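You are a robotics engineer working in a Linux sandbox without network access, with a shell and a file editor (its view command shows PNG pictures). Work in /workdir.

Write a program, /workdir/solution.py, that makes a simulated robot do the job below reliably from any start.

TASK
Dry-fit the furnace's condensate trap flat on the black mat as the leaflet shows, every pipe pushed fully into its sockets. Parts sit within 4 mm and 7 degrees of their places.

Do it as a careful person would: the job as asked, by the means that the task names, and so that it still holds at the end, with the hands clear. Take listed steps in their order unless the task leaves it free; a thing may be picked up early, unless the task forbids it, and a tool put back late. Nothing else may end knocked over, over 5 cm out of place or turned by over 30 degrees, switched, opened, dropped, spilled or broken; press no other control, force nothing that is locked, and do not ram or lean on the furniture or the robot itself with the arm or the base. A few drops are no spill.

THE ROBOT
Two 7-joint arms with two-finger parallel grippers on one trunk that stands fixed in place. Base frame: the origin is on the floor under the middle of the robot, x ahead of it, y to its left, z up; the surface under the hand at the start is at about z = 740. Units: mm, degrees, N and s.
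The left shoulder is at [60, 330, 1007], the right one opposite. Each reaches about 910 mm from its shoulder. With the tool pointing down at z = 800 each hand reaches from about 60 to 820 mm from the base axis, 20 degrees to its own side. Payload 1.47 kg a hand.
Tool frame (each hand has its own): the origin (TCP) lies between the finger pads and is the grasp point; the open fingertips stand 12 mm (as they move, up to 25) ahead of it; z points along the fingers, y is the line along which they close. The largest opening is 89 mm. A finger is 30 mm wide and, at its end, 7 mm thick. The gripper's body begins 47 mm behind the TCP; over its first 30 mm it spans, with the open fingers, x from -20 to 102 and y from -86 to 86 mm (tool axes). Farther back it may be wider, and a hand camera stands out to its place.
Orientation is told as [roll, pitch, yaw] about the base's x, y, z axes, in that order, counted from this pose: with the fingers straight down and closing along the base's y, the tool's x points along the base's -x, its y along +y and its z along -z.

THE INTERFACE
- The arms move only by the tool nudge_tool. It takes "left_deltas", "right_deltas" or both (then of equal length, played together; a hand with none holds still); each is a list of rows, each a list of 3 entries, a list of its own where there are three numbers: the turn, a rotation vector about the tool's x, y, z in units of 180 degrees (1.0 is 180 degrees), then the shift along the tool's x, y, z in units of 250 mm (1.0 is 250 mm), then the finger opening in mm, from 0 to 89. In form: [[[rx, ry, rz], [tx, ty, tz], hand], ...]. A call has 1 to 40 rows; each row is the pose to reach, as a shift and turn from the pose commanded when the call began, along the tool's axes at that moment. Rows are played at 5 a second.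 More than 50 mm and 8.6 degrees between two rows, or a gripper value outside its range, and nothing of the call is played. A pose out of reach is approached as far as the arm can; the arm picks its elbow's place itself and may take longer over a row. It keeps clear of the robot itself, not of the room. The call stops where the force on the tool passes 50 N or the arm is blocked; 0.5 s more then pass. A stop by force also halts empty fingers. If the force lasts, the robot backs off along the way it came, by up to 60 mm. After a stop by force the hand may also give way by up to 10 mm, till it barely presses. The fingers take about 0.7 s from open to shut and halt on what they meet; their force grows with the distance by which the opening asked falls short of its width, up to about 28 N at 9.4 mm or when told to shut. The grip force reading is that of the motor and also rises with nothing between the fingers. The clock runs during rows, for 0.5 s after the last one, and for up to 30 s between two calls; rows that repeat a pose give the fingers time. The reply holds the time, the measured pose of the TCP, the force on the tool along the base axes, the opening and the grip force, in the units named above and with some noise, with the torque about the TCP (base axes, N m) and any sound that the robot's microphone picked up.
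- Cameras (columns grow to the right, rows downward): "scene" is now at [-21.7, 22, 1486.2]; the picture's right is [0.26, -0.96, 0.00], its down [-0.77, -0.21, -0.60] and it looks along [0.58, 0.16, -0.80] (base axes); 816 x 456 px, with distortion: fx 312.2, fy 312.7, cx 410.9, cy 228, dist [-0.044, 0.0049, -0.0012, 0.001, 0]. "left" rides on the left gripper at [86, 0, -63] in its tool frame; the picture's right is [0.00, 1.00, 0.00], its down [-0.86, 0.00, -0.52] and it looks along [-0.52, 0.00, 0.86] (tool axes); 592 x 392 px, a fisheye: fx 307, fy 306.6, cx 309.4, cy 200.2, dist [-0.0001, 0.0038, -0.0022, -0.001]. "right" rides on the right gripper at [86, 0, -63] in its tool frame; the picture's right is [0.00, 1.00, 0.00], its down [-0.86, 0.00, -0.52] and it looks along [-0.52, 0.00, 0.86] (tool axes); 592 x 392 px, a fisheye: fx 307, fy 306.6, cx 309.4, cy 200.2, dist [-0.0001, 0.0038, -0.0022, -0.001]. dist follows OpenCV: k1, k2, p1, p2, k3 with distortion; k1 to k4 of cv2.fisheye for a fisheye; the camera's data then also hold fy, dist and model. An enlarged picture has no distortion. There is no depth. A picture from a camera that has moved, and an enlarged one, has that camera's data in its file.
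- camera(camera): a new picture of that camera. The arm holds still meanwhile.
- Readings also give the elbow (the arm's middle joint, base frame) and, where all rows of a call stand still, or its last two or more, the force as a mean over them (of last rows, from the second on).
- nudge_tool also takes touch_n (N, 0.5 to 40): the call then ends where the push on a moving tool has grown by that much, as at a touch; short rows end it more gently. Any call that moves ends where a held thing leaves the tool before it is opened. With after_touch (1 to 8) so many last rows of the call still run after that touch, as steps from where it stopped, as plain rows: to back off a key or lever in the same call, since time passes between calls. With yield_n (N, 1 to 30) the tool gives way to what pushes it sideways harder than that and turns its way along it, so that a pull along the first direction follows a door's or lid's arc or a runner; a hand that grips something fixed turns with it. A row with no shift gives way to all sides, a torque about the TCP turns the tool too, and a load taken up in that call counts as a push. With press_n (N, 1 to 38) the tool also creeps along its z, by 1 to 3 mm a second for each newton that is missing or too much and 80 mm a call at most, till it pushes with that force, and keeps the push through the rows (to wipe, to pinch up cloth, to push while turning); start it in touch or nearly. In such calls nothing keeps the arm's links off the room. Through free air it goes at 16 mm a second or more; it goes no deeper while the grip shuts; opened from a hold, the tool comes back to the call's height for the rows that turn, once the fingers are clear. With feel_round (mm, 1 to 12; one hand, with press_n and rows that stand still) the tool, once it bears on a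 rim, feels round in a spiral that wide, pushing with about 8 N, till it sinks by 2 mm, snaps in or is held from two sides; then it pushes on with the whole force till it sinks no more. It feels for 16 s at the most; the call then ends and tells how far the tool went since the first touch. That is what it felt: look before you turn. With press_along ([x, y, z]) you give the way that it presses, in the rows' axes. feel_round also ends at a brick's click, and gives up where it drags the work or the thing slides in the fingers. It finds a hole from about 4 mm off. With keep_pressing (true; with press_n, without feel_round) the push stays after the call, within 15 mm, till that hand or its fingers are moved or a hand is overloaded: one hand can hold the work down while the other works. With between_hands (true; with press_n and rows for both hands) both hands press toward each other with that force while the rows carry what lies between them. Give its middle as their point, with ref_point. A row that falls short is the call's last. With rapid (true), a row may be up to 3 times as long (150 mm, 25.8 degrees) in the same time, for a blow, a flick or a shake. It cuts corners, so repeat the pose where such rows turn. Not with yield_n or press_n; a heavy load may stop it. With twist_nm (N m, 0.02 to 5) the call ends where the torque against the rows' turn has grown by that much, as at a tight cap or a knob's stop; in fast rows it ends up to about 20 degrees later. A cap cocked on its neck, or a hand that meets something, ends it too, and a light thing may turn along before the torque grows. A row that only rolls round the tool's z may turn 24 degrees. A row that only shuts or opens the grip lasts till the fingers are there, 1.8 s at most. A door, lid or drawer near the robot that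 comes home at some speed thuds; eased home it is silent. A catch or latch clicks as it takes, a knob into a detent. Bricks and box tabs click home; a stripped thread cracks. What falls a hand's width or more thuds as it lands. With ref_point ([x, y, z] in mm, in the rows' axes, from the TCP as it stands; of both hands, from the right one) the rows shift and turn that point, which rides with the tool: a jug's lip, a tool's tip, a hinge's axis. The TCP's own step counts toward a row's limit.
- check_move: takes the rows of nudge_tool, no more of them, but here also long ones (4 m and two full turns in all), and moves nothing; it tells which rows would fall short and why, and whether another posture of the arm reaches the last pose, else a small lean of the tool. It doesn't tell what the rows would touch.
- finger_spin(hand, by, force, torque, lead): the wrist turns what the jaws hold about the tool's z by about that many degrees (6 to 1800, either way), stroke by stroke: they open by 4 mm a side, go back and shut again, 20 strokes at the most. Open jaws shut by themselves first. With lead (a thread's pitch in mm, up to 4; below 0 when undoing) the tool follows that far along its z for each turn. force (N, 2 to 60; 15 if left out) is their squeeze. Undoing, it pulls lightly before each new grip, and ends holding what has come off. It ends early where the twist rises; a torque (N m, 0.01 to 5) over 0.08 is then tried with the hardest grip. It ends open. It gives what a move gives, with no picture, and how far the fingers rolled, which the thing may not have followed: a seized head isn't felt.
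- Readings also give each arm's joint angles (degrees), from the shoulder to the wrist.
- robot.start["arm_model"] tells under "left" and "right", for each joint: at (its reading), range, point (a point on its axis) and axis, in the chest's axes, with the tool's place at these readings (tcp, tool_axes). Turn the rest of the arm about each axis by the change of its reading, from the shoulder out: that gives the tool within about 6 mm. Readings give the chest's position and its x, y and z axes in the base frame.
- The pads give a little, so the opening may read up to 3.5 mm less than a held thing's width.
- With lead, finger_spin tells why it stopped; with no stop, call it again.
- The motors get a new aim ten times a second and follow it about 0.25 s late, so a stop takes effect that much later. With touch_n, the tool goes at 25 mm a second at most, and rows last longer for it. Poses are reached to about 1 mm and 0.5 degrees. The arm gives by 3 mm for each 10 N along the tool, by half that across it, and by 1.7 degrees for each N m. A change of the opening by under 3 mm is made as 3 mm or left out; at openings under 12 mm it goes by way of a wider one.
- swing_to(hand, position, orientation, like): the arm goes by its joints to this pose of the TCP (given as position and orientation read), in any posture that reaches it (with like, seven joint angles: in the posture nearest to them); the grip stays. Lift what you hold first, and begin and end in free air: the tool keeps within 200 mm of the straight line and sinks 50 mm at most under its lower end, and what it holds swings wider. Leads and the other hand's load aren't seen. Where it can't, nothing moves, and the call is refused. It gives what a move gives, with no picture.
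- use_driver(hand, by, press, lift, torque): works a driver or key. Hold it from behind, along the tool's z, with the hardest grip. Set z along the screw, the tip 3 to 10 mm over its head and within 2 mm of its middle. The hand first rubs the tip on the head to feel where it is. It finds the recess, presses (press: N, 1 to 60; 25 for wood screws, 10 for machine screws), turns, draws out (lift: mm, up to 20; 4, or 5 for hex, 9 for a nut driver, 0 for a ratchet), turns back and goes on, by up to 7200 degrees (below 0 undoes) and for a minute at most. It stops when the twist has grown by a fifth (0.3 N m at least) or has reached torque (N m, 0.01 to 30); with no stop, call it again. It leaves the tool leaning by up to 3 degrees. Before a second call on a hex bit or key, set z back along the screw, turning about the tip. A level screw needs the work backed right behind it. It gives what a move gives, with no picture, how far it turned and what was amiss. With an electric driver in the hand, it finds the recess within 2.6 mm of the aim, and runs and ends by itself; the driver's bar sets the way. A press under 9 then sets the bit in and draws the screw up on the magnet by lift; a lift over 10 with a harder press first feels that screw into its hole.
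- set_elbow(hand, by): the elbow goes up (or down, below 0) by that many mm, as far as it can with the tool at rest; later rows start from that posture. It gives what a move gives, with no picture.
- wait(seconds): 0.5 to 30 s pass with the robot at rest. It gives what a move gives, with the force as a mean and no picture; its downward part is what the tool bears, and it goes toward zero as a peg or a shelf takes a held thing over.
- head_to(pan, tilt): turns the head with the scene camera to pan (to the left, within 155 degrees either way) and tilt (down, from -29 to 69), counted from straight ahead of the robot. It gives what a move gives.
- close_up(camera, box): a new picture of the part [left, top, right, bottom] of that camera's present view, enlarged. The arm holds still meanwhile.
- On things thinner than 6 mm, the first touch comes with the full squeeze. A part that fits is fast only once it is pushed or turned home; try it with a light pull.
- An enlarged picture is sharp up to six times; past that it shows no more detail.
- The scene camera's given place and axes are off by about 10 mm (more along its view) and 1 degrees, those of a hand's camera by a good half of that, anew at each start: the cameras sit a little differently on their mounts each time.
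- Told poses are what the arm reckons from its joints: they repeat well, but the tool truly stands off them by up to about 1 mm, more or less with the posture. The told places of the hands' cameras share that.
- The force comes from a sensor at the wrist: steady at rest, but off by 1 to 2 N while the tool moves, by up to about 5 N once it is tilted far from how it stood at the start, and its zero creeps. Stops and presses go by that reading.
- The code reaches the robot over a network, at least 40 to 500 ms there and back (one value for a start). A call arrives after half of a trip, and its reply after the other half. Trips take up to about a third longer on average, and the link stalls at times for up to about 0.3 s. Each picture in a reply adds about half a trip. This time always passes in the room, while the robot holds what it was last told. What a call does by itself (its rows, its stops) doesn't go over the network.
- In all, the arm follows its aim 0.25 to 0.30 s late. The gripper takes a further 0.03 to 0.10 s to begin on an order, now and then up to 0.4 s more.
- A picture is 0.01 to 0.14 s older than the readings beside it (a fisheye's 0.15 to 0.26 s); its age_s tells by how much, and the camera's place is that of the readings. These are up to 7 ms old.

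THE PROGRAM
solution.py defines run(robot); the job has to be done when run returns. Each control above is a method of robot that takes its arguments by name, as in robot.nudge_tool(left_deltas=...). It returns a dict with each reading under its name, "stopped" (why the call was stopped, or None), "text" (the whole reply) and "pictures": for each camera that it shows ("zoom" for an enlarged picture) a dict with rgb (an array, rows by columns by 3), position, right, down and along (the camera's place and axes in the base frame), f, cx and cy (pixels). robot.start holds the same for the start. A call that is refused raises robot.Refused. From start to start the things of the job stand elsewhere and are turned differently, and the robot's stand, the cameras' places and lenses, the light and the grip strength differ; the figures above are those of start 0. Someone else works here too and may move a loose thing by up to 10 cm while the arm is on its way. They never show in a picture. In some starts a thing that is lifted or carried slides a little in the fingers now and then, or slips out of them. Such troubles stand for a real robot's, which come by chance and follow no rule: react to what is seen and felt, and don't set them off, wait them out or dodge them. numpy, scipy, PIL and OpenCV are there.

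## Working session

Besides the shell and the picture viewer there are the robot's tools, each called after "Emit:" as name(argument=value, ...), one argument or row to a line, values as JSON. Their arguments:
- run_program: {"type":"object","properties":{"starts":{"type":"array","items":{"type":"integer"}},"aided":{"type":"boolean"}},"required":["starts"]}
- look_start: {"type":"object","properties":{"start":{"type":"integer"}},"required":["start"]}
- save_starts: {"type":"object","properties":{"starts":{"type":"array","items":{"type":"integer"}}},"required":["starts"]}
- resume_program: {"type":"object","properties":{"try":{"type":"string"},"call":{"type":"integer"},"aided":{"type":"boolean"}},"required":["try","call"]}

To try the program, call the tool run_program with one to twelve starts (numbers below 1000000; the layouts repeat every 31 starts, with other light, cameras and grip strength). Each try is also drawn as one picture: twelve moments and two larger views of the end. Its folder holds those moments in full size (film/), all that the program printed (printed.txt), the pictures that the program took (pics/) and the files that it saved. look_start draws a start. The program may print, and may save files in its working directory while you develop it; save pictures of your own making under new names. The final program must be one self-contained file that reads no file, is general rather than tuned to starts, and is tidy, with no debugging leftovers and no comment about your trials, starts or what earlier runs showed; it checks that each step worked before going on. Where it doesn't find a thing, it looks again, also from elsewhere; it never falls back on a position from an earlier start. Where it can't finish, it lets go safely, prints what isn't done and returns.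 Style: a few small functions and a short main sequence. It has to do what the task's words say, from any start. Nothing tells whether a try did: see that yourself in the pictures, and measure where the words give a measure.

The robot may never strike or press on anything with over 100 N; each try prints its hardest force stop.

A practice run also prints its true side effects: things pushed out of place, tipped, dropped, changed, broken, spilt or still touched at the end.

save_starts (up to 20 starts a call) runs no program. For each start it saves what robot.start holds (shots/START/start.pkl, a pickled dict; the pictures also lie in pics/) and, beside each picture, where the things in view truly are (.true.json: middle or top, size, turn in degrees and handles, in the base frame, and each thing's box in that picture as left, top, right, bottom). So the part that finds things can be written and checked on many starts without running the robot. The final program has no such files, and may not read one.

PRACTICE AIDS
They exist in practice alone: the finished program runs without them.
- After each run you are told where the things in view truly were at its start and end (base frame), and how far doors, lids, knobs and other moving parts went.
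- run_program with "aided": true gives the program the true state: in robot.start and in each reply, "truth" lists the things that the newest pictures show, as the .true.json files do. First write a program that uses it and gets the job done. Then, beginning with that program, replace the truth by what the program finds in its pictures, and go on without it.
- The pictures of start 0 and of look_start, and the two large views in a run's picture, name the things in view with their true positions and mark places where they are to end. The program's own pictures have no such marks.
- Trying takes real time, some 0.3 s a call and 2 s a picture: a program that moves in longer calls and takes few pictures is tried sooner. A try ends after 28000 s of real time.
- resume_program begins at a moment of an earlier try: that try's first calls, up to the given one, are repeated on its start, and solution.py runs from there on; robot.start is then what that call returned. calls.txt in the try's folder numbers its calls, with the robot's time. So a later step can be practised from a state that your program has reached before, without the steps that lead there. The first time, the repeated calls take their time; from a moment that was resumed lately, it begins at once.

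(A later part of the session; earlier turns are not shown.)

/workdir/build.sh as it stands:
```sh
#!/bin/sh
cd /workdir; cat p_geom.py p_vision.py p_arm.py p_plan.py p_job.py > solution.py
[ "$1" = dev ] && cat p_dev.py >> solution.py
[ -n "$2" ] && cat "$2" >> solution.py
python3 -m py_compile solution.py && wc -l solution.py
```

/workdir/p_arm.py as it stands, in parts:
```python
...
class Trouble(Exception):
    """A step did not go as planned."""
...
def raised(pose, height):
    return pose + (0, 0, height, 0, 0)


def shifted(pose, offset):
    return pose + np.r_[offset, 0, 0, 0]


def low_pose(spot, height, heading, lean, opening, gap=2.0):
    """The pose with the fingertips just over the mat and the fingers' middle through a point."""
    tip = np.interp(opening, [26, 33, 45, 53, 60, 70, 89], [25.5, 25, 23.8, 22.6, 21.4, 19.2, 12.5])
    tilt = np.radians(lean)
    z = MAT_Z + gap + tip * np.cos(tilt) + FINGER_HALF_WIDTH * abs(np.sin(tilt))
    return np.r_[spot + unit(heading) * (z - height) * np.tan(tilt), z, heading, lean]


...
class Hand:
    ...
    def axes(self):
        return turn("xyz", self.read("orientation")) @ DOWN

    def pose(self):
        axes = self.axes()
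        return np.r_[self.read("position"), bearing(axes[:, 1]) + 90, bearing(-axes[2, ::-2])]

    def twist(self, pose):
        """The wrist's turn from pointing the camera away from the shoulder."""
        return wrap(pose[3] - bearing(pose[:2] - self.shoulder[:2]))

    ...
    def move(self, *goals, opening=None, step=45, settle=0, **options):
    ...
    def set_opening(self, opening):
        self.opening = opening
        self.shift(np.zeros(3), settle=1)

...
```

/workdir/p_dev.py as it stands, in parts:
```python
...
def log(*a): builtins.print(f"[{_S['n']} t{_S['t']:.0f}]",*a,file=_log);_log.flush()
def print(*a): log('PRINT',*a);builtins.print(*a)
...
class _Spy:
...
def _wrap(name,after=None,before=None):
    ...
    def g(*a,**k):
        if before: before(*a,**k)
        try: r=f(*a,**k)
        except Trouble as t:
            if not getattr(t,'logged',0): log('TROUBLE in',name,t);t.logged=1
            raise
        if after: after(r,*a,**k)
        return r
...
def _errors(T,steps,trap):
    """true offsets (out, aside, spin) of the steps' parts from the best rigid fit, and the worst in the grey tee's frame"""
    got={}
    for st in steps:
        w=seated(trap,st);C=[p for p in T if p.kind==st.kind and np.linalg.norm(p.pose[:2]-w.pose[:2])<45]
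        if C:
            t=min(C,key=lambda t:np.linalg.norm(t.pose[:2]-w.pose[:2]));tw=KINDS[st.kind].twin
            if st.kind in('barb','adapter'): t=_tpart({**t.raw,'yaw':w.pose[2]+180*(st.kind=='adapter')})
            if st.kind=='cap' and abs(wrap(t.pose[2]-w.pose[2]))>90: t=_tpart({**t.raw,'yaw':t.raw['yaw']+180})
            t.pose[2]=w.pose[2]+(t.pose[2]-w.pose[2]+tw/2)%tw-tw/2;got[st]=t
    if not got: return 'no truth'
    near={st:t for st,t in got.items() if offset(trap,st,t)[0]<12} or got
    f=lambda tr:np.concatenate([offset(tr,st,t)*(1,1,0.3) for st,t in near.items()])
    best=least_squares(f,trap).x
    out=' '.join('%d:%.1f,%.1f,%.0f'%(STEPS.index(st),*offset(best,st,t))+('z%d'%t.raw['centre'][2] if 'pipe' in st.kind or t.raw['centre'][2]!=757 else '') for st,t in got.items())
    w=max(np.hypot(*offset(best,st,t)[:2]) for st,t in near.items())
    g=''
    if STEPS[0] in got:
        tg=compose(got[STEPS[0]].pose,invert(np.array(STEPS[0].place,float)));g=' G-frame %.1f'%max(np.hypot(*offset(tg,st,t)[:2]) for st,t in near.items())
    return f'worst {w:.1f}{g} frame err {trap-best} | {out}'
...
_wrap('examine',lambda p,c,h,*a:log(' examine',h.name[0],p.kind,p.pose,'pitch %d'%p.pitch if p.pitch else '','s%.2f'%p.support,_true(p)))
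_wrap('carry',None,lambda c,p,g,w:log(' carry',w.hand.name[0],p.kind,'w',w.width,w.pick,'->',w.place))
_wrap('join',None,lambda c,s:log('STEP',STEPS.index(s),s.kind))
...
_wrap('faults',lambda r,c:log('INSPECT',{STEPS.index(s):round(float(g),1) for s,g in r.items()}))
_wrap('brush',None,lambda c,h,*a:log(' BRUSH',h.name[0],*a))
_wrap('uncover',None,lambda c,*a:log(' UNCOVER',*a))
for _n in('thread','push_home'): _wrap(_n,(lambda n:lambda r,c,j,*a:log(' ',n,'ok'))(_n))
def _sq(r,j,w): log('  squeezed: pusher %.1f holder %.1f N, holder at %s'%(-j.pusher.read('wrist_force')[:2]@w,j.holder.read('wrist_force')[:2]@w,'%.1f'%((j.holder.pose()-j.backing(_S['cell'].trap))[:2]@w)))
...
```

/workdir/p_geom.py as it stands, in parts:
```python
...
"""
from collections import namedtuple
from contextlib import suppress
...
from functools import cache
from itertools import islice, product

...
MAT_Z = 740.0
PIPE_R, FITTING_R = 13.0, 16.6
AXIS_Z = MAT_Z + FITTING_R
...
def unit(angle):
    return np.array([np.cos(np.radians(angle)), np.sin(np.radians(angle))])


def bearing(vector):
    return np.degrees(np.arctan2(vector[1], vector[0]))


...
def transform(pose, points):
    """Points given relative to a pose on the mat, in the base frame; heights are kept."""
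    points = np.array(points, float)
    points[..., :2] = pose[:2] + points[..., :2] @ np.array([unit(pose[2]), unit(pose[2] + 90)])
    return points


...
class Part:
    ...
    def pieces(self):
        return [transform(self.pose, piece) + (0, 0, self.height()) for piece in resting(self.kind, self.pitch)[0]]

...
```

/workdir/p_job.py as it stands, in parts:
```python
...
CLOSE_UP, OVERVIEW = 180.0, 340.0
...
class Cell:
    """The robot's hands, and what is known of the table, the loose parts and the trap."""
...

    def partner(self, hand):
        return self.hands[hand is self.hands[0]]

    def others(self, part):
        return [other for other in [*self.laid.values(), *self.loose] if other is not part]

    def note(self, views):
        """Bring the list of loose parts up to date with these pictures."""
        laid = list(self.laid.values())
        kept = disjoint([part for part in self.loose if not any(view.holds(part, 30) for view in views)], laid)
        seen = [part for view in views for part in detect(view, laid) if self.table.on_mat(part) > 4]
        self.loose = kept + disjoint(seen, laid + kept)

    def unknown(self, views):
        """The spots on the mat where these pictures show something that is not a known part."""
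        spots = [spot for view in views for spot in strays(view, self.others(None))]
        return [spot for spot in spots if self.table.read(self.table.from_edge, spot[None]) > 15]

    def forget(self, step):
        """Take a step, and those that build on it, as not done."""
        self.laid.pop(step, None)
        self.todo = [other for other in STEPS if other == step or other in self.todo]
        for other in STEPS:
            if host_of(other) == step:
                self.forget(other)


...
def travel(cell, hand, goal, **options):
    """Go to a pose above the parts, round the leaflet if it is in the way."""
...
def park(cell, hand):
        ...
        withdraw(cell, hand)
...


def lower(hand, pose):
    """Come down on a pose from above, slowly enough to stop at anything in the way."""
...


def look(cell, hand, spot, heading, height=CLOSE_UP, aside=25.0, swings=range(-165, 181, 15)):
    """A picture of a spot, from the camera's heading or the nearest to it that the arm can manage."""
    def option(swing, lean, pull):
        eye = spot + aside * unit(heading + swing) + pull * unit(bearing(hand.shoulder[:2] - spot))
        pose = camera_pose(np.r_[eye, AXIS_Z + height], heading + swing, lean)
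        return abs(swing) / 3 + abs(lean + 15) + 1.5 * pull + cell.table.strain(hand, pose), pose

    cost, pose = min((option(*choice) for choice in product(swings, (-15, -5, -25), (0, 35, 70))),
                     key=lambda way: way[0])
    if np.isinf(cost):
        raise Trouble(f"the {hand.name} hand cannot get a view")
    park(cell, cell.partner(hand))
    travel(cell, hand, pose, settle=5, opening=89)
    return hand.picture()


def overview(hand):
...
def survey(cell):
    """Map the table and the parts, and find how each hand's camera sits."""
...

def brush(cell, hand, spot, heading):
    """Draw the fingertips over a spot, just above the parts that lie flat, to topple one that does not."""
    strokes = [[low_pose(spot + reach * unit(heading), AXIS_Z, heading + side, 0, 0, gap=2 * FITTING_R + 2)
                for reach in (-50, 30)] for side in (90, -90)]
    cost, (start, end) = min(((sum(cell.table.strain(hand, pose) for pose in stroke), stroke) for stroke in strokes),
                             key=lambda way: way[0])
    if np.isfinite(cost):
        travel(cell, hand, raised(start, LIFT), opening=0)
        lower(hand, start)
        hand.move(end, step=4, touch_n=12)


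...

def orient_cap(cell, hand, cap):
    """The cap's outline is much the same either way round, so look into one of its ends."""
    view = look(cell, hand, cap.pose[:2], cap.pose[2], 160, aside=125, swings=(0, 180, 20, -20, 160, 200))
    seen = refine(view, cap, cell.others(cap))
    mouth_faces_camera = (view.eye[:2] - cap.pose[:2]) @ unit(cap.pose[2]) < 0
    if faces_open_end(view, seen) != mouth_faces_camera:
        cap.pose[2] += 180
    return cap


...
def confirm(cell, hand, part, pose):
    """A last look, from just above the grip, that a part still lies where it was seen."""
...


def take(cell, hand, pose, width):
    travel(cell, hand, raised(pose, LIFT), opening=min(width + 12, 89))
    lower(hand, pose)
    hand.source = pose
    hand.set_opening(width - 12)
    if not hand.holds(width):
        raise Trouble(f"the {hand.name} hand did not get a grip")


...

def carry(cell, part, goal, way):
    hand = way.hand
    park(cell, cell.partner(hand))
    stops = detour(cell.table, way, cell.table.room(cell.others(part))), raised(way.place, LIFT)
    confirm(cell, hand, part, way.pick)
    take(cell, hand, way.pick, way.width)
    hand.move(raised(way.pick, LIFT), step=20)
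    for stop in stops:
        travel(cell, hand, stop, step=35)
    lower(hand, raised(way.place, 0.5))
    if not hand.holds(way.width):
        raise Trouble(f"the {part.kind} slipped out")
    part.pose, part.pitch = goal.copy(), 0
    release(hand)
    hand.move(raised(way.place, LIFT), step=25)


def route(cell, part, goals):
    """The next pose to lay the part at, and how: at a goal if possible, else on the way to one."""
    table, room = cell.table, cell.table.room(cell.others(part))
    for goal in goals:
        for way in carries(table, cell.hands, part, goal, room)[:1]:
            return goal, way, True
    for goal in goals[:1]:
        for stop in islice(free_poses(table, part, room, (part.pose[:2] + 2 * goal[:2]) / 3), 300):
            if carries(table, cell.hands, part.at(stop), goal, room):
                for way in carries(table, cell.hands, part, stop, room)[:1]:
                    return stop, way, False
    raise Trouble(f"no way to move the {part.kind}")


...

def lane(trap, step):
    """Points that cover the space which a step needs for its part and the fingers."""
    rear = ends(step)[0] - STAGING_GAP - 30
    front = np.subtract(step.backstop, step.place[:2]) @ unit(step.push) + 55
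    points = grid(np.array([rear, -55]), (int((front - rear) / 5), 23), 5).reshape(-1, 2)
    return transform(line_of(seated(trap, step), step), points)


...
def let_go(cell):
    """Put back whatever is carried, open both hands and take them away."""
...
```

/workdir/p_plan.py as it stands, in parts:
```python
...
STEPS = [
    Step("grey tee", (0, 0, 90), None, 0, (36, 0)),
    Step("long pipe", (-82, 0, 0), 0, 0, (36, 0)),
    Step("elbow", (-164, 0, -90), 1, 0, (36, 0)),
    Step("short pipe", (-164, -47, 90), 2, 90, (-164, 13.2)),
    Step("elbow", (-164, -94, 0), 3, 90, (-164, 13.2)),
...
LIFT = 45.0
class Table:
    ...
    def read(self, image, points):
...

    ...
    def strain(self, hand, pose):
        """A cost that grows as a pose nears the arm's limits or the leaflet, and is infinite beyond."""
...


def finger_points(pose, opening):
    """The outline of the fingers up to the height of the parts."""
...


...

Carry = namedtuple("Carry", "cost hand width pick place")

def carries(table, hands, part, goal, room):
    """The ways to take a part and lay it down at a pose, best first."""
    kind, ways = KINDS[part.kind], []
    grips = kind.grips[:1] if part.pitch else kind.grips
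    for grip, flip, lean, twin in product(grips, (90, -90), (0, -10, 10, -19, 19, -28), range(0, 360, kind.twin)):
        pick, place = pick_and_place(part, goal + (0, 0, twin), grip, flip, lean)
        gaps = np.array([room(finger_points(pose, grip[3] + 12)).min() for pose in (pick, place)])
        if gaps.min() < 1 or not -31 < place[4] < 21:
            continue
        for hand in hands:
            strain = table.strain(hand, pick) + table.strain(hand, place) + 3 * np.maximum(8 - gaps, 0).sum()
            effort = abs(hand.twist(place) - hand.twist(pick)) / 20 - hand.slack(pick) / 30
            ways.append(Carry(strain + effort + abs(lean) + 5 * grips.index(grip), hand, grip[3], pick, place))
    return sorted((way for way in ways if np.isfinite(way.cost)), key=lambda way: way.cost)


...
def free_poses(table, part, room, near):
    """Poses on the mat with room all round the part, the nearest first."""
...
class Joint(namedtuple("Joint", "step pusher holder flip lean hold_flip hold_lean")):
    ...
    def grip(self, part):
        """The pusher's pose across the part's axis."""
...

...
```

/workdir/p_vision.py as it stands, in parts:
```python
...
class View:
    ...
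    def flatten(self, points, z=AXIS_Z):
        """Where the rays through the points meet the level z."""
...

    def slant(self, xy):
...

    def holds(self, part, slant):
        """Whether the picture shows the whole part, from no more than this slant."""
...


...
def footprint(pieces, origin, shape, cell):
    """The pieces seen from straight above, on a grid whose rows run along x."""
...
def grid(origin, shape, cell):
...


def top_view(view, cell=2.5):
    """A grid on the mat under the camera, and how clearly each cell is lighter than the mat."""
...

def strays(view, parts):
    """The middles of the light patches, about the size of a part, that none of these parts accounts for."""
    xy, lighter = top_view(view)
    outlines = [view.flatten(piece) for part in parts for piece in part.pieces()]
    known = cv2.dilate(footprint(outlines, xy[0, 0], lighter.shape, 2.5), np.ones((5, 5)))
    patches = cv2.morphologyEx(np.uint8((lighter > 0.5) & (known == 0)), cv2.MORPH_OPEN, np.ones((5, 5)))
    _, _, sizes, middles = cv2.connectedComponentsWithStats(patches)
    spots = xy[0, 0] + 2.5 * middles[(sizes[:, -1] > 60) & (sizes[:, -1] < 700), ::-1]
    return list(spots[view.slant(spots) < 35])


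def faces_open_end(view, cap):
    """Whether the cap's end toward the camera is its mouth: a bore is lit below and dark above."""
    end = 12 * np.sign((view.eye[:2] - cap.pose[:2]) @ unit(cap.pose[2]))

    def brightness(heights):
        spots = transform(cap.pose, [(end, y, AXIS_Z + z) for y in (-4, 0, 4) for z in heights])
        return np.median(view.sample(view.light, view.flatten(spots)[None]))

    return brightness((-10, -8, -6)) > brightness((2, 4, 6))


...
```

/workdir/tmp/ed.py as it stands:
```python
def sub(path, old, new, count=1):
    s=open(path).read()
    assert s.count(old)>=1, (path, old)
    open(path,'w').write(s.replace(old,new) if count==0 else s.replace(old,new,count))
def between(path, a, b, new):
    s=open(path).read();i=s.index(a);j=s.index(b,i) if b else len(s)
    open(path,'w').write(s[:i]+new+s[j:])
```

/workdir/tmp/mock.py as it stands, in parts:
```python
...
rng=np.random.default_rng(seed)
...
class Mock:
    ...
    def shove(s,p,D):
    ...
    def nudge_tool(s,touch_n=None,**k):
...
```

View /workdir/tmp/m.png

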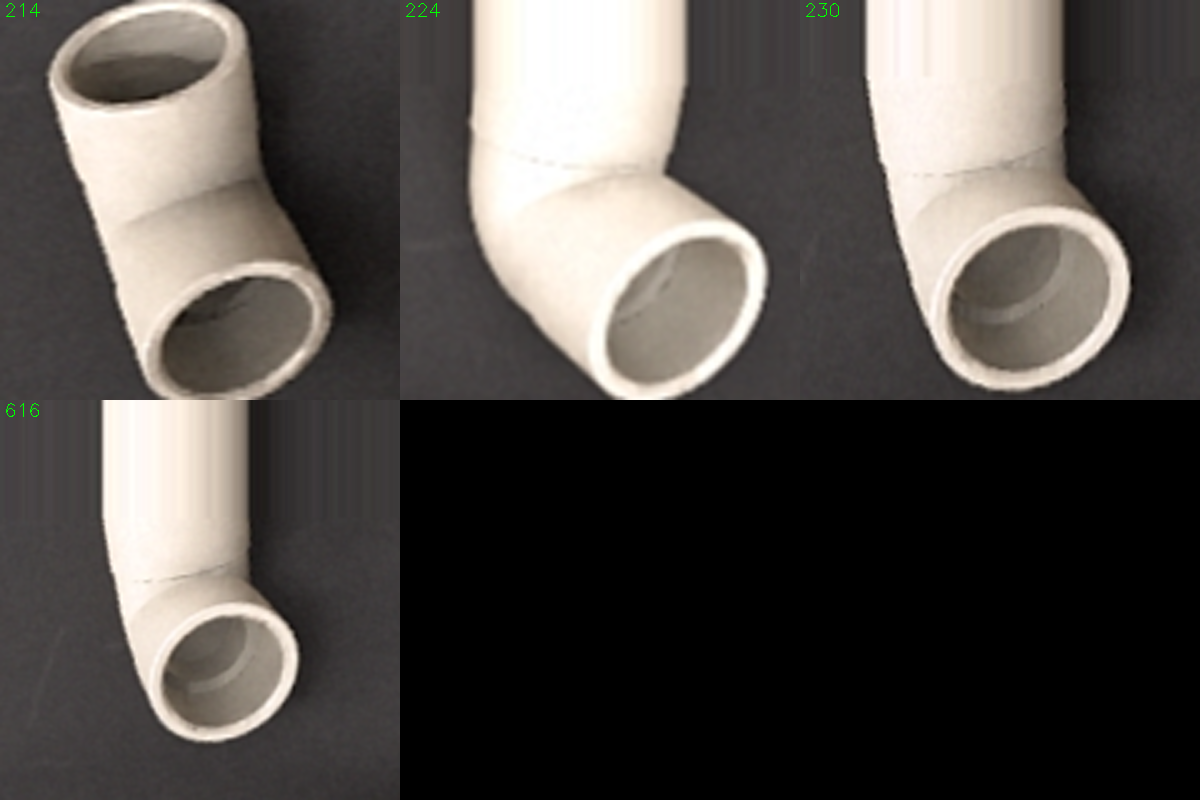

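```bash
cd /workdir && mkdir -p old/v025 && cp p_*.py old/v025/ && cat > tmp/e1.py <<'E'
import sys;sys.path.insert(0,'/workdir/tmp')
from ed import *
sub('p_geom.py','from collections import namedtuple','from collections import Counter, namedtuple')
between('p_vision.py','def strays(','def faces_open_end','''def strays(view, parts):
    """The light patches, about the size of a part, that none of these parts accounts for: each as its points."""
    xy, lighter = top_view(view)
    outlines = [view.flatten(piece) for part in parts for piece in part.pieces()]
    known = cv2.dilate(footprint(outlines, xy[0, 0], lighter.shape, 2.5), np.ones((5, 5)))
    rest = cv2.morphologyEx(np.uint8((lighter > 0.5) & (known == 0)), cv2.MORPH_OPEN, np.ones((5, 5)))
    count, labels = cv2.connectedComponents(rest)
    patches = [xy[labels == label] for label in range(1, count)]
    return [patch for patch in patches if 60 < len(patch) < 700 and view.slant(patch.mean(0)) < 35]


''')
sub('p_plan.py','Carry = namedtuple("Carry", "cost hand width pick place")','Carry = namedtuple("Carry", "cost hand width pick place goal")')
sub('p_plan.py','''            ways.append(Carry(strain + effort + abs(lean) + 5 * grips.index(grip), hand, grip[3], pick, place))
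''','''            cost = strain + effort + abs(lean) + 5 * grips.index(grip)
            ways.append(Carry(cost, hand, grip[3], pick, place, goal))
''')
between('p_job.py','    def unknown(self','    def forget(','''    def unknown(self, views):
        """While a part is missing: the patches on the mat, in these pictures, that are not known parts."""
        parts = self.others(None)
        if Counter(step.kind for step in STEPS) - Counter(part.kind for part in parts):
            return [patch for view in views for patch in strays(view, parts)
                    if self.table.read(self.table.from_edge, patch).min() > 4]
        return []

''')
sub('p_job.py','''    def partner(self, hand):''','''    def hand_for(self, spot):
        return self.hands[int(spot[1] < 0)]

    def partner(self, hand):''')
# helpers that grip move up in front of their users
between('p_job.py','def take(cell','def carry(cell','')
between('p_job.py','def brush(','def orient_cap','''def topple(cell, hand, patch):
    """Take a part that stands on end, turn it onto its side and lay it down; the spot where it then lies."""
    table, room, width = cell.table, cell.table.room(cell.others(None)), 2 * FITTING_R
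    middle = (patch.min(axis=0) + patch.max(axis=0)) / 2

    def cost(pose):
        return table.strain(hand, pose) + 10 * max(6 - room(finger_points(pose, width + 24)).min(), 0)

    headings = range(0, 360, 10)
    pick = min((low_pose(middle, MAT_Z + 14, heading, 20, width) for heading in headings),
               key=lambda pose: cost(pose) + 3 * np.ptp(patch @ unit(pose[3] + 90)))
    spots = [middle, *islice(free_poses(table, Part("white tee", np.r_[middle, 0]), room, middle), 40)]
    place = min((low_pose(spot[:2], AXIS_Z, heading, -50, width, gap=5) for spot in spots for heading in headings),
                key=lambda pose: cost(pose) + abs(hand.twist(pose)) / 3 + max(70 - room(pose[None])[0], 0)
                + np.linalg.norm(pose[:2] - middle) / 10)
    if np.isinf(cost(pick) + cost(place)):
        raise Trouble("a part that stands on end is out of reach")
    take(cell, hand, pick, width, margin=24)
    hand.move(raised(pick, LIFT), step=20)
    travel(cell, hand, raised(place, LIFT), step=35)
    hand.move(place, touch_n=8)
    release(hand)
    hand.move(raised(place, LIFT), step=25)
    return place[:2]


def uncover(cell, hand, spot, heading):
    """Look closely at a spot. What is not recognised there does not lie flat, so topple it and look again."""
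    for _ in range(4):
        view = look(cell, hand, spot, heading)
        cell.note([view])
        patches = [patch for patch in cell.unknown([view]) if np.linalg.norm(patch.mean(0) - spot) < 70]
        if not patches:
            return
        off_centre = np.linalg.norm(patches[0].mean(0) - spot) > 20
        spot = patches[0].mean(0) if off_centre else topple(cell, hand, patches[0])


def search(cell):
    """Look over the whole mat again, and closer if a part is missing."""
    for hand in cell.hands:
        park(cell, hand)
    views = [view for hand in cell.hands for view in overview(hand)]
    cell.note(views)
    for _ in range(3):
        for patch in cell.unknown(views)[:1]:
            uncover(cell, cell.hand_for(patch[0]), patch.mean(0), 0)
            views = [view for view in views if view.slant(patch.mean(0)) > 35]


def examine(cell, hand, part, heading):
    """The part as it lies now, seen from close by."""
    for _ in range(3):
        uncover(cell, hand, part.pose[:2], heading)
        if seen := cell.nearest(part, 40):
            return orient_cap(cell, hand, seen) if part.kind == "cap" else seen
        cell.note([look(cell, hand, part.pose[:2], heading, OVERVIEW)])
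        if not cell.nearest(part, 250):
            break
        part = cell.nearest(part, 250)
    raise Trouble(f"the {part.kind} is not where it was")


''')
sub('p_job.py','''    def note(self, views):''','''    def nearest(self, part, reach):
        """The loose part of the same kind that lies nearest to this one, if there is one within reach."""
        def distance(other):
            return np.linalg.norm(other.pose[:2] - part.pose[:2])

        return min((other for other in self.loose if other.kind == part.kind and distance(other) < reach),
                   key=distance, default=None)

    def note(self, views):''')
sub('p_job.py','''def look(cell,''','''def take(cell, hand, pose, width, margin=12):
    travel(cell, hand, raised(pose, LIFT), opening=min(width + margin, 89))
    lower(hand, pose)
    hand.source = pose
    hand.set_opening(width - 12)
    if not hand.holds(width):
        raise Trouble(f"the {hand.name} hand did not get a grip")


def release(hand):
    hand.set_opening(min(hand.read("opening") + 13, 89))


def look(cell,''')
sub('p_job.py','def carry(cell, part, goal, way):','def carry(cell, part, way):')
sub('p_job.py','part.pose, part.pitch = goal.copy(), 0','part.pose, part.pitch = way.goal.copy(), 0')
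between('p_job.py','def route(','def lane(','''def shove(cell, part):
    """Push a part that leaves the fingers no room out into the open."""
    table, room = cell.table, cell.table.room(cell.others(part))
    body = np.vstack(part.pieces())[:, :2]

    def stroke(hand, way, side):
        rear = body.mean(0) + (np.min((body - body.mean(0)) @ unit(way)) - 22) * unit(way)
        start, end = (low_pose(rear + reach * unit(way), AXIS_Z, way + side, 0, 0) for reach in (0, 55))
        after = [body + reach * unit(way) for reach in (10, 25, 45)]
        free = room(finger_points(start, 0)).min() > 2 and table.read(table.from_edge, after[-1]).min() > 30
        gain = sum(min(room(points).min(), 30) for points in after) if free else -np.inf
        return table.strain(hand, start) + table.strain(hand, end) + 5 * (side % 180 == 0) - 3 * gain, hand, start, end

    cost, hand, start, end = min((stroke(*choice) for choice in product(cell.hands, range(0, 360, 15), range(0, 360, 90))),
                                 key=lambda way: way[0])
    if np.isinf(cost):
        raise Trouble(f"no way to move the {part.kind}")
    park(cell, cell.partner(hand))
    travel(cell, hand, raised(start, LIFT), opening=0)
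    lower(hand, start)
    hand.move(end, step=4)
    part.pose[:2] += 0.8 * (end - start)[:2]


def route(cell, part, goals):
    """How to carry the part: to a goal if possible, else to a stop on the way to one."""
    table, room = cell.table, cell.table.room(cell.others(part))
    stops = (stop for goal in goals[:1]
             for stop in islice(free_poses(table, part, room, (part.pose[:2] + 2 * goal[:2]) / 3), 300)
             if carries(table, cell.hands, Part(part.kind, stop), goal, room))
    return next((way for pose in chain(goals, stops) for way in carries(table, cell.hands, part, pose, room)), None)


def bring(cell, part, goals):
    """Lay the part at one of these poses."""
    for _ in range(5):
        way = route(cell, part, goals)
        part = examine(cell, way.hand if way else cell.hand_for(part.pose), part, way.pick[3] if way else 0)
        if way := route(cell, part, goals):
            carry(cell, part, way)
            if any(way.goal is goal for goal in goals):
                return part
        else:
            shove(cell, part)
    raise Trouble(f"the {part.kind} did not get to its place")


''')
sub('p_geom.py','from itertools import islice, product','from itertools import chain, islice, product')
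sub('p_dev.py',"lambda c,p,g,w:log(' carry'","lambda c,p,w:log(' carry'")
sub('p_dev.py',"""_wrap('brush',None,lambda c,h,*a:log(' BRUSH',h.name[0],*a))
_wrap('uncover',None,lambda c,*a:log(' UNCOVER',*a))
""","""_wrap('topple',lambda r,*a:log('  toppled to',r),lambda c,h,p:log(' TOPPLE',h.name[0],p.mean(0),len(p),[(t['name'],t['centre'],t['tilt']) for t in _S['last'] or [] if np.hypot(*(t['centre'][:2]-p.mean(0)))<40]))
_wrap('shove',lambda r,c,p:log('  shoved to',p.pose),lambda c,p:log(' SHOVE',p.kind,p.pose))
""")
E
python tmp/e1.py && ./build.sh dev && cat tmp/mock.py | head -80; grep -h " examine" runs/02[345]_*/log.txt | grep -o " s[01]\.[0-9]*" | sort | uniq -c | head -12
```

```text
1564 solution.py
"""offline mock: python3 mock.py SEED [trouble probability]; logs in tmp/mock/SEED"""
import sys,os,pickle,numpy as np,cv2
seed=int(sys.argv[1]);PT=float(sys.argv[2]) if len(sys.argv)>2 else 0
os.makedirs(f'/workdir/tmp/mock/{seed}',exist_ok=True);os.chdir(f'/workdir/tmp/mock/{seed}')
exec(compile(open('/workdir/solution.py').read(),'/workdir/solution.py','exec'))
rng=np.random.default_rng(seed)
COL={'white':(225,225,220),'grey':(130,130,130),'orange':(220,120,60),'red':(225,225,220),'blue':(225,225,220)}
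class Mock:
    class Refused(Exception): pass
    def __init__(s):
        s.edge=rng.uniform(280,430);s.foot=np.array([s.edge+rng.uniform(345,480),rng.uniform(-100,260),rng.uniform(-20,20)])
        s.parts=[];s.t=0
        for st in STEPS:
            for _ in range(9999):
                y=rng.uniform(130,560) if 'pipe' in st.kind else rng.uniform(-475,250)
                far=230 if st.kind in('long pipe','medium pipe') else 420
                p=Part(st.kind,np.array([s.edge+rng.uniform(55,far),y,rng.uniform(-180,180)]));P=np.vstack(p.pieces())
                if P[:,0].min()>s.edge+12 and s.leaf(P).min()>25 and min(np.hypot(p.pose[0]-60,p.pose[1]-330*k) for k in(1,-1))<805 and all(s.dist(p,o)>22 for o in s.parts): break
            s.parts.append(p);p.group=[p];p.inside=False
        s.H={h:dict(p=np.array([400.,300*k,1000]),R=tool_axes([0,0,0,0,0]),o=89.,held=None,F=np.zeros(3),m=np.r_[rng.normal(0,4,2),rng.normal(0,6),rng.normal(0,.4,3)]) for h,k in(('left',1),('right',-1))}
        s.start=s.reply()
    def dense(s,p):
        out=[]
        for q in p.pieces():
            c=cv2.convexHull(q[:,:2].astype(np.float32))[:,0];c=np.vstack([c,c[:1]]);e=np.r_[0,np.cumsum(np.linalg.norm(np.diff(c,axis=0),axis=1))];a=np.arange(0,e[-1],1.)
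            out.append(np.c_[np.interp(a,e,c[:,0]),np.interp(a,e,c[:,1])])
        return np.vstack(out)
    def dist(s,a,b):
        if np.linalg.norm(a.pose[:2]-b.pose[:2])>200: return 99
        return np.linalg.norm(s.dense(a)[::3,None]-s.dense(b)[::3],axis=2).min() if not overlap(a,b) else 0
    def leaf(s,P):
        q=transform(invert(s.foot),P);d=-q[:,0]+0.5*(P[:,2]-740);return np.where(P[:,2]>1010,99,np.maximum(d,np.abs(q[:,1])-210))
    def reply(s,stopped=None):
        r={'time_s':round(s.t,1),'stopped':stopped,'text':stopped or ''}
        for h,H in s.H.items():
            r.update({h+'_position':H['p'].round(1).tolist(),h+'_orientation':Rotation.from_matrix(H['R']@DOWN).as_euler('xyz',degrees=True).round(1).tolist(),h+'_wrist_force':H['F'].round(1).tolist(),h+'_moment':[0,0,0],h+'_opening':round(H['o'],1),h+'_gripper_force':28 if H['held'] else 0,h+'_joint angles':[0]*7})
        return r
    def swing_to(s,hand,position,orientation,like=None):
        s.H[hand].update(p=np.array(position,float),R=turn('xyz',orientation)@DOWN);s.t+=3;return s.reply()
    def wait(s,seconds): s.t+=seconds;return s.reply()
    def flat(s,H): return np.r_[H['p'][:2],bearing(H['R'][:,1])+90]
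    def shove(s,p,D):
        for q in p.group: q.pose=compose(D,q.pose)
    def stop(s,q,O):
        if O['p'][2]>790 or q is s.parts[0]: return
        trap=compose(s.parts[0].pose,invert(np.array(STEPS[0].place,float)))
        for st in STEPS:
            if st.kind==q.kind:
                o=offset(trap,st,q)
                if -8<o[0]<0 and abs(o[1])<5: q.pose=q.pose+np.r_[o[0]*unit(trap[2]+st.push),0]
                if abs(o[0])<9 and abs(o[1])<5 and not is_pipe(st):
                    h=host_of(st);u=min((u for u in s.parts if u.kind==h.kind),key=lambda u:np.linalg.norm(u.pose[:2]-seated(trap,h).pose[:2]))
                    u.pose=u.pose+np.r_[max(offset(trap,h,u)[0]-max(o[0],0),0)*unit(trap[2]+st.push),0]
    def nudge_tool(s,touch_n=None,**k):
        h=list(k)[0].split('_')[0];rows=k[h+'_deltas'];H=s.H[h];O=s.H['left' if h=='right' else 'right'];p0,R0=H['p'].copy(),H['R'].copy();assert 1<=len(rows)<=40;s.t+=0.7
        for r,t,o in rows:
            assert 0<=o<=89;R=R0@Rotation.from_rotvec(np.array(r)*np.pi).as_matrix();p=p0+R0@np.array(t)*250
            assert np.linalg.norm(p-H['p'])<50.5 and Rotation.from_matrix(H['R'].T@R).magnitude()<np.radians(8.7),'row too long'
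            a=s.flat(H);s.t+=0.2 if not touch_n else max(.2,np.linalg.norm(p-H['p'])/25);z0=H['p'][2];H['p'],H['R']=p,R;b=s.flat(H)
            B=p+BODY@R.T;hand=Hand(None,s.reply(),h);ps=hand.pose()
            if s.leaf(B).min()<0: log('MOCK leaflet hit',h,ps)
            if hand.slack(ps)<0 or abs(hand.twist(ps))>165: log('MOCK out of reach',h,ps)
            if np.linalg.norm(B[:,None]-(O['p']+BODY@O['R'].T),axis=2).min()<6 or np.linalg.norm(p-O['p'])<72: log('MOCK hands close',h,ps)
            if H['held'] and o<H['o']:
                s.shove(H['held'],compose(b,invert(a)));s.stop(H['held'],O)
                if p[2]>800 and rng.random()<PT/25:
                    q=H['held'];q.pose=q.pose+np.r_[rng.normal(0,15,2),rng.normal(0,20)];H['held']=None;H['o']=o;s.free(q);log('MOCK slip out',q.kind);return s.reply('the held thing left the tool')
                continue
            if H['held']: s.free(H['held'],False)
            H['held']=None;low=p[2]<790
            if z0>850>=p[2] and rng.random()<PT/2:
                q=min(s.parts,key=lambda q:np.linalg.norm(q.pose[:2]-p[:2]))
                if len(q.group)==1 and all(s.dist(q,u)>1 for u in s.parts if u is not q): q.pose=q.pose+np.r_[rng.uniform(30,100)*unit(rng.uniform(0,360)),rng.normal(0,20)];s.free(q);log('MOCK moved',q.kind)
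            spot=p[:2]-R[:2,2]*(p[2]-755)/R[2,2];loc=invert(np.r_[spot,b[2]])
            for q in sorted(s.parts,key=lambda q:("pipe" in q.kind,np.linalg.norm(q.pose[:2]-spot))) if low else ():
                P=transform(loc,s.dense(q));P=P[np.abs(P[:,0])<14]
                if not len(P): continue
                lo,hi=P[:,1].min(),P[:,1].max()
                if touch_n and z0>=790 and ((np.abs(P[:,1])>H['o']/2)&(np.abs(P[:,1])<H['o']/2+7)).any():
                    H['p'][2]=797;log('MOCK landed on',q.kind);return s.reply('touch')
      1  s0.70
      1  s0.72
      1  s0.77
      1  s0.81
      2  s0.82
      1  s0.83
      2  s0.84
      1  s0.85
      2  s0.86
      1  s0.87
      3  s0.88
      4  s0.89
```

```bash
cd /workdir && cat > tmp/e2.py <<'E'
import sys;sys.path.insert(0,'/workdir/tmp')
from ed import *
between('p_job.py','    def unknown(self','    def forget(','''    def missing(self):
        return Counter(step.kind for step in STEPS) - Counter(part.kind for part in self.others(None))

    def unknown(self, view):
        """The patches on the mat where a picture shows something that is not a known part."""
        return [patch for patch in strays(view, self.others(None))
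                if self.table.read(self.table.from_edge, patch).min() > 4]

''')
between('p_job.py','def topple(','def examine(','''def topple(cell, hand, patch):
    """Take a part that stands on end, turn it onto its side and lay it down; the spot where it then lies."""
    table, room, width = cell.table, cell.table.room(cell.others(None)), 2 * FITTING_R
    middle = (patch.min(axis=0) + patch.max(axis=0)) / 2

    def cost(pose):
        return table.strain(hand, pose) + 10 * max(6 - room(finger_points(pose, width + 24)).min(), 0)

    pick = min((low_pose(middle, MAT_Z + 14, heading, 20, width) for heading in range(0, 360, 10)),
               key=lambda pose: cost(pose) + 3 * np.ptp(patch @ unit(pose[3] + 90)))
    spots = grid(middle - 150, (11, 11), 30).reshape(-1, 2)
    space = np.minimum(room(spots), table.read(table.from_edge, spots) - 30).clip(max=70)
    spots = spots[np.argsort(np.linalg.norm(spots - middle, axis=1) - 10 * space)[:25]]
    place = min((low_pose(spot, AXIS_Z, bearing(spot - hand.shoulder[:2]), -50, width, gap=5) for spot in spots),
                key=cost)
    if np.isinf(cost(pick) + cost(place)):
        raise Trouble("a part that stands on end is out of reach")
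    take(cell, hand, pick, width, margin=24)
    hand.move(raised(pick, LIFT), step=20)
    travel(cell, hand, raised(place, LIFT), step=35)
    hand.move(place, touch_n=8)
    release(hand)
    hand.move(raised(place, LIFT), step=25)
    return place[:2]


def uncover(cell, hand, spot, heading):
    """Look closely at a spot. A missing part that is not recognised there does not lie flat, so topple it."""
    for _ in range(5):
        view = look(cell, hand, spot, heading)
        cell.note([view])
        patches = [patch for patch in cell.unknown(view) if np.linalg.norm(patch.mean(0) - spot) < 70]
        if not (patches and cell.missing()):
            return
        centred = np.linalg.norm(patches[0].mean(0) - spot) < 20
        spot = topple(cell, hand, patches[0]) if centred else patches[0].mean(0)


def search(cell):
    """Look over the whole mat again, and closer if a part is missing."""
    for hand in cell.hands:
        park(cell, hand)
    views = [view for hand in cell.hands for view in overview(hand)]
    cell.note(views)
    for spot in [patch.mean(0) for view in views for patch in cell.unknown(view)][:8]:
        if cell.missing():
            uncover(cell, cell.hand_for(spot), spot, 0)


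''')
E
python tmp/e2.py
cat > tmp/x3.py <<'E'

def _truth(kind,spot):
    T=[t for t in _S['last'] or [] if kind.split()[0] in t['name'] and kind.split()[-1] in t['name']]
    t=min(T,key=lambda t:np.hypot(*(t['centre'][:2]-spot)),default=None)
    return t and (t['centre'],t['tilt'])
def run(robot):
    robot=_Spy(robot);cell=Cell(robot);rng=np.random.default_rng(int(robot.start['left_position'][0]*10))
    globals()['orient_cap']=lambda c,h,cap:cap
    try:
        survey(cell)
        for kind in ['cap','barb','elbow','cap','barb','adapter','elbow','cap','barb','elbow','cap','barb','elbow','cap','barb','adapter']:
            try:
                C=[p for p in cell.loose if p.kind==kind]
                if not C: log('MISSING',kind);search(cell);continue
                part=C[0];room=cell.table.room(cell.others(part))
                near=np.array([cell.table.near_edge+rng.uniform(120,250),rng.uniform(-300,200)])
                goals=[g+(0,0,rng.uniform(-60,60)) for g in islice(free_poses(cell.table,part,room,near),200) if room(g[None])[0]>50 and cell.table.read(cell.table.from_edge,g[None])[0]>100][:20]
                way=route(cell,part,goals)
                hand=way.hand if way else cell.hand_for(part.pose)
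                part=examine(cell,hand,part,way.pick[3] if way else 0)
                if not route(cell,part,goals) or rng.random()<0.15:
                    shove(cell,part);part=examine(cell,hand,part,0)
                if kind in('adapter','elbow') or kind=='barb' and rng.random()<0.3:
                    spot=transform(part.pose,(30,0)) if kind=='elbow' else part.pose[:2]
                    patch=transform(np.r_[spot,part.pose[2]],np.array([(-60,-16),(60,16),(60,-16),(-60,16)],float))
                    cell.loose.remove(part);spot=topple(cell,cell.hand_for(spot),patch);part.pose[:2]=spot;hand=cell.hand_for(spot)
                else:
                    way=route(cell,part,goals);hand=way.hand
                    park(cell,cell.partner(hand));confirm(cell,hand,part,way.pick);take(cell,hand,way.pick,way.width);hand.move(raised(way.pick,LIFT),step=20)
                    d=unit(rng.uniform(0,360))*rng.uniform(8,30)
                    travel(cell,hand,shifted(raised(way.place,LIFT),-3*d),step=35)
                    ax=hand.axes();rows=[[[0.,0.,0.],list(map(float,np.r_[d*k,0]@ax/250)),float(hand.opening if k<2 else way.width+2)] for k in range(1,6)]
                    hand.opening=way.width+2;hand.readings.update(robot.nudge_tool(**{hand.name+'_deltas':rows}))
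                    part.pose=way.goal.copy()
                cell.note([look(cell,hand,part.pose[:2],0,250)])
                log('DROP',kind,_truth(kind,part.pose[:2]),[(p.kind,p.pitch,round(p.support,2)) for p in cell.loose if np.hypot(*(p.pose[:2]-part.pose[:2]))<70])
                if cell.missing(): search(cell)
                part=examine(cell,hand,cell.nearest(part,500) or part,0)
                for _ in range(3):
                    if part.pitch:
                        part=examine(cell,hand,bring(cell,part,[part.pose+(0,0,s) for s in (0,45,-45,90,-90)]),0);log('RIGHTED',part.pitch)
                log('RESULT',kind,_truth(kind,part.pose[:2]))
            except Trouble as e:
                log('EXP trouble',e)
                with suppress(Trouble): let_go(cell);search(cell)
        let_go(cell)
    except Exception: log(traceback.format_exc())
    finally: pickle.dump(_S['views'],open('views.pkl','wb'));log('END')
E
./build.sh dev && (OMP_NUM_THREADS=1 python tmp/mock.py 1 0.15 >/dev/null 2>tmp/mock_err1 & OMP_NUM_THREADS=1 python tmp/mock.py 2 0.15 > /dev/null 2>tmp/mock_err2; wait); tail -n3 tmp/mock_err?; grep "TROUBLE\|SEARCH\|INSPECT\|TOPPLE\|SHOVE\|MOCK\|END\|Error\|PRINT" tmp/mock/[12]/log.txt | cut -c1-170
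```

```text
1563 solution.py
==> tmp/mock_err1 <==
    def _tpart(q): p=q.at(q.pose);p.raw={'centre':[0,0,757],'tilt':0};return p
                     ^^^^
AttributeError: 'dict' object has no attribute 'at'

==> tmp/mock_err2 <==
    def _tpart(q): p=q.at(q.pose);p.raw={'centre':[0,0,757],'tilt':0};return p
                     ^^^^
AttributeError: 'dict' object has no attribute 'at'
tmp/mock/1/log.txt:[75 t156] MOCK moved barb
tmp/mock/1/log.txt:[76 t158] TROUBLE in carry the barb has moved
tmp/mock/1/log.txt:[79 t166] SEARCH ()
tmp/mock/1/log.txt:[269 t518] MOCK moved adapter
tmp/mock/1/log.txt:[338 t633] MOCK moved adapter
tmp/mock/1/log.txt:[529 t977] MOCK moved medium pipe
tmp/mock/1/log.txt:[530 t979] TROUBLE in carry the medium pipe has moved
tmp/mock/1/log.txt:[532 t985] SEARCH ()
tmp/mock/1/log.txt:[658 t1219] MOCK slip out short pipe
tmp/mock/1/log.txt:[658 t1221] TROUBLE in carry the left hand was stopped: the held thing left the tool
tmp/mock/1/log.txt:[661 t1228] SEARCH ()
tmp/mock/1/log.txt:AttributeError: 'dict' object has no attribute 'at'
tmp/mock/1/log.txt:[748 t1398] END
tmp/mock/2/log.txt:[52 t112] MOCK leaflet hit right [628.  -88.8 812.   47.8  -0. ]
tmp/mock/2/log.txt:[95 t192] MOCK leaflet hit right [603.   44.9 769.5  -0.   -9. ]
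tmp/mock/2/log.txt:[108 t214] MOCK leaflet hit right [603.1  45.  769.6   0.1  -9. ]
tmp/mock/2/log.txt:[108 t214] MOCK leaflet hit right [603.1  45.  769.6   0.1  -9. ]
tmp/mock/2/log.txt:[108 t214] MOCK leaflet hit right [603.1  45.  769.6   0.1  -9. ]
tmp/mock/2/log.txt:[192 t370] MOCK moved short pipe
tmp/mock/2/log.txt:[193 t373] TROUBLE in carry the short pipe has moved
tmp/mock/2/log.txt:[196 t381] SEARCH ()
tmp/mock/2/log.txt:[401 t755] MOCK moved white tee
tmp/mock/2/log.txt:[402 t758] TROUBLE in thread the white tee has moved
tmp/mock/2/log.txt:[404 t764] SEARCH ()
tmp/mock/2/log.txt:[430 t822] TROUBLE in measure the white tee was not where it had been
tmp/mock/2/log.txt:[432 t829] SEARCH ()
tmp/mock/2/log.txt:[604 t1156] MOCK slip out medium pipe
tmp/mock/2/log.txt:[604 t1157] TROUBLE in carry the left hand was stopped: the held thing left the tool
tmp/mock/2/log.txt:[607 t1164] SEARCH ()
tmp/mock/2/log.txt:[642 t1237] MOCK leaflet hit left [592.  -49.1 768.   -0.1  -0. ]
tmp/mock/2/log.txt:[643 t1240] MOCK leaflet hit left [592.  -49.1 768.   -0.1  -0. ]
tmp/mock/2/log.txt:[643 t1240] MOCK leaflet hit left [592.  -49.1 768.   -0.1  -0. ]
tmp/mock/2/log.txt:[644 t1241] MOCK leaflet hit left [592.  -49.1 790.2  -0.   -0. ]
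tmp/mock/2/log.txt:[647 t1244] MOCK leaflet hit left [604.  -49.  812.5  -0.1  -0. ]
tmp/mock/2/log.txt:[647 t1244] MOCK leaflet hit left [604.  -49.  812.5  -0.1  -0. ]
tmp/mock/2/log.txt:[647 t1244] MOCK leaflet hit left [604.  -49.  812.5  -0.1  -0. ]
tmp/mock/2/log.txt:[647 t1244] MOCK leaflet hit left [604.  -49.  812.5  -0.1  -0. ]
tmp/mock/2/log.txt:[647 t1244] MOCK leaflet hit left [604.  -49.  812.5  -0.1  -0. ]
tmp/mock/2/log.txt:[647 t1244] MOCK leaflet hit left [604.  -49.  812.5  -0.1  -0. ]
tmp/mock/2/log.txt:[649 t1247] MOCK leaflet hit left [604.  -49.2 812.5  -0.   -0. ]
tmp/mock/2/log.txt:[650 t1248] MOCK leaflet hit left [604.  -49.1 790.   -0.1  -0. ]
tmp/mock/2/log.txt:[650 t1248] MOCK leaflet hit left [604.  -49.1 767.5  -0.1  -0. ]
tmp/mock/2/log.txt:[651 t1251] MOCK leaflet hit left [604.  -49.1 767.5  -0.1  -0. ]
tmp/mock/2/log.txt:[651 t1251] MOCK leaflet hit left [604.  -49.1 767.5  -0.1  -0. ]
tmp/mock/2/log.txt:[656 t1264] MOCK leaflet hit left [602.5 -49.1 769.3  -0.   -0. ]
tmp/mock/2/log.txt:[656 t1264] MOCK leaflet hit left [601.  -49.  771.1   0.   -0. ]
tmp/mock/2/log.txt:[656 t1264] MOCK leaflet hit left [601.  -49.  771.1   0.   -0. ]
tmp/mock/2/log.txt:[656 t1264] MOCK leaflet hit left [601.  -49.  771.1   0.   -0. ]
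tmp/mock/2/log.txt:[657 t1265] MOCK leaflet hit left [599.5 -49.  771.1   0.   -0. ]
tmp/mock/2/log.txt:[657 t1265] MOCK leaflet hit left [598.1 -49.  771.1   0.   -0. ]
tmp/mock/2/log.txt:[657 t1265] MOCK leaflet hit left [596.7 -49.  771.1   0.   -0. ]
tmp/mock/2/log.txt:[657 t1265] MOCK leaflet hit left [595.3 -49.  771.1   0.   -0. ]
tmp/mock/2/log.txt:[657 t1265] MOCK leaflet hit left [593.9 -49.  771.1   0.   -0. ]
tmp/mock/2/log.txt:[657 t1265] MOCK leaflet hit left [592.5 -49.  771.1   0.   -0. ]
tmp/mock/2/log.txt:[657 t1265] MOCK leaflet hit left [591.  -49.  771.1   0.   -0. ]
tmp/mock/2/log.txt:[657 t1265] MOCK leaflet hit left [589.6 -49.  771.1   0.   -0. ]
tmp/mock/2/log.txt:[780 t1505] MOCK moved adapter
tmp/mock/2/log.txt:[781 t1508] TROUBLE in carry the adapter has moved
tmp/mock/2/log.txt:[783 t1514] SEARCH ()
tmp/mock/2/log.txt:AttributeError: 'dict' object has no attribute 'at'
tmp/mock/2/log.txt:[828 t1612] END
```

```bash
cd /workdir && sed -n 80,140p tmp/mock.py | cut -c1-260; head -5 tmp/mock/2/log.txt | cut -c1-200
```

```text
                    H['p'][2]=797;log('MOCK landed on',q.kind);return s.reply('touch')
                if o<hi-lo and -H['o']/2-1<lo and hi<H['o']/2+1 and hi-lo>15 and o<H['o']:
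                    H['held']=q;H['o']=hi-lo-1;s.shove(q,np.r_[-(lo+hi)/2*unit(b[2]+90),0]);break
            if not H['held']: H['o']=o
            H['F']=np.zeros(3)
        return s.reply()
    def free(s,q,fix=True):
        for _ in range(200 if fix else 0):
            P=np.vstack(q.pieces())
            if P[:,0].min()>s.edge+8 and s.leaf(P).min()>15 and all(s.dist(q,u)>1 for u in s.parts if u is not q): return
            q.pose=q.pose+np.r_[rng.normal(0,8,2)+0.03*(np.array([s.edge+200,0])-q.pose[:2]),0]
    def camera(s,camera):
        H=s.H[camera];R=H['R'];s.t+=.4
        pic=dict(position=H['p']+R@CAMERA,right=R@[0,1,0],down=R@[-.857,0,-.515],along=R@[-.515,0,.857],f=307,fy=306.6,cx=309.4,cy=200.2,dist=[0,0,0,0],rgb=np.zeros((392,592,3),np.uint8))
        v=View(pic,H['m']);im=np.full((392*2,592*2,3),(150,130,100),np.uint8)
        def poly(P,col):
            c,r=v.pixels(v.flatten(P,740),740);cv2.fillPoly(im,[np.round((np.c_[c,r]*2+.5)*16).astype(np.int32)],col,cv2.LINE_AA,4)
        def loop(C): return np.vstack([np.linspace(a,b,60) for a,b in zip(C,np.roll(C,-1,0))])
        poly(loop(np.array([(s.edge,-600,740),(1100,-600,740),(1100,720,740),(s.edge,720,740)],float)),(55,55,56))
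        top=min(265,v.eye[2]-740-30);poly(loop(transform(s.foot,[(0,-210,740),(0,210,740),(top/2,210,740+top),(top/2,-210,740+top)])),(200,200,200))
        T=[]
        for q in sorted(s.parts,key=lambda q:-v.slant(q.pose[:2])):
            k=KINDS[q.kind];q.fitted=any(overlap(q,u) for u in s.parts if u is not q)
            if v.slant(q.pose[:2])>65: continue
            for P,col in [(P,COL[k.colour]) for P in q.pieces()]+([(transform(q.pose,barrel(0,-7,7,13))+(0,0,q.height()),{'red':(200,85,78),'blue':(80,110,190)}[k.colour])] if k.colour in('red','blue') else []):
                c=hull(v,P)[0];c=loop(c)[::12];poly(np.c_[c,np.full(len(c),AXIS_Z)],col)
            T.append(q)
        pic['rgb']=np.clip(cv2.resize(im,(592,392),interpolation=cv2.INTER_AREA)+rng.normal(0,2,(392,592,3)),0,255).astype(np.uint8);s.view=v
        return {'pictures':{camera:pic},'truth':T,'text':''}
robot=Mock()
def _tpart(q): p=q.at(q.pose);p.raw={'centre':[0,0,757],'tilt':0};return p
def faces_open_end(view,cap):
    t=[q for q in robot.parts if q.kind=='cap'][0];return (view.eye[:2]-t.pose[:2])@unit(t.pose[2])<0
run(robot)
G=robot.parts[0];trap=compose(G.pose,invert(np.array(STEPS[0].place,float)));E=[]
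for st in STEPS:
    w=seated(trap,st);q=min((q for q in robot.parts if q.kind==st.kind),key=lambda q:np.linalg.norm(q.pose[:2]-w.pose[:2]));tw=KINDS[q.kind].twin
    E.append(np.linalg.norm(q.pose[:2]-w.pose[:2])<3 and abs((q.pose[2]-w.pose[2]+tw/2)%tw-tw/2)<7)
L=open('log.txt').read()
builtins.print('MOCK',seed,'OK' if all(E) else 'FAIL',sum(E),'t%.0f'%robot.t,'edge %.0f'%robot.edge,robot.foot,{k:L.count(k) for k in('leaflet hit','out of reach','hands close','landed','slip out','moved','TROUBLE','SEARCH',' carry') if k in L})
[42 t96] survey edge 320.0 14 parts [array([-6.1, -9.7,  7.2,  0. ,  0.6,  0. ]), array([-3. ,  1.9, -0.5, -0.5, -0.4,  0.7])]
[42 t96] STEP 0
[44 t102]  examine r elbow [528.5  10.3  48. ]  s1.00 err[-0.  0.  0.] z757 tilt0
[44 t102]  carry r elbow w 33 [552.   36.3 767.   48.    0. ] -> [ 673.5 -164.   767.    47.9    0. ]
[46 t104]   confirm r elbow lean 0 slant 45 d [-0.  -0.  -0.1] s0.98 m260 p0 err[-0.  0.  0.] z757 tilt0
```

```bash
cd /workdir && python - <<'E'
import sys;sys.path.insert(0,'/workdir/tmp')
from ed import *
sub('p_dev.py',"""            if st.kind in('barb','adapter'): t=""","""            if 'name' not in t.raw: pass
            elif st.kind in('barb','adapter'): t=""")
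sub('p_dev.py',"            if st.kind=='cap' and abs(wrap","            elif st.kind=='cap' and abs(wrap")
import numpy as np
rng=np.random.default_rng(2);e=rng.uniform(280,430);print(e,e+rng.uniform(345,480),rng.uniform(-100,260),rng.uniform(-20,20))
E
./build.sh dev tmp/x3.py; sed -n 5,12p tmp/mock/2/log.txt | cut -c1-200
```

```text
319.24182013739744 704.5381244983041 193.12126661394092 -16.323362314596125
1612 solution.py
[46 t104]   confirm r elbow lean 0 slant 45 d [-0.  -0.  -0.1] s0.98 m260 p0 err[-0.  0.  0.] z757 tilt0
[52 t112] MOCK leaflet hit right [628.  -88.8 812.   47.8  -0. ]
[57 t122]  examine r grey tee [ 474.7 -435.    56.7]  s1.00 err[ 0.1  0.  -0. ] z757 tilt0
[57 t122]  carry r grey tee w 52.6 [ 480.  -426.9  764.7  -33.3    0. ] -> [540.   54.7 764.7   0.    0. ]
[59 t125]   confirm r grey tee lean 0 slant 36 d [-0.1  0.  -0. ] s1.00 m310 p0 err[ 0.1  0.  -0. ] z757 tilt0
[72 t151]  examine l grey tee [540.   44.9  90. ]  s1.00 err[ 0. -0.  0.] z757 tilt0
[72 t151] STEP 1 long pipe
[72 t151]  joint l (180, 16, 0, -9)
```

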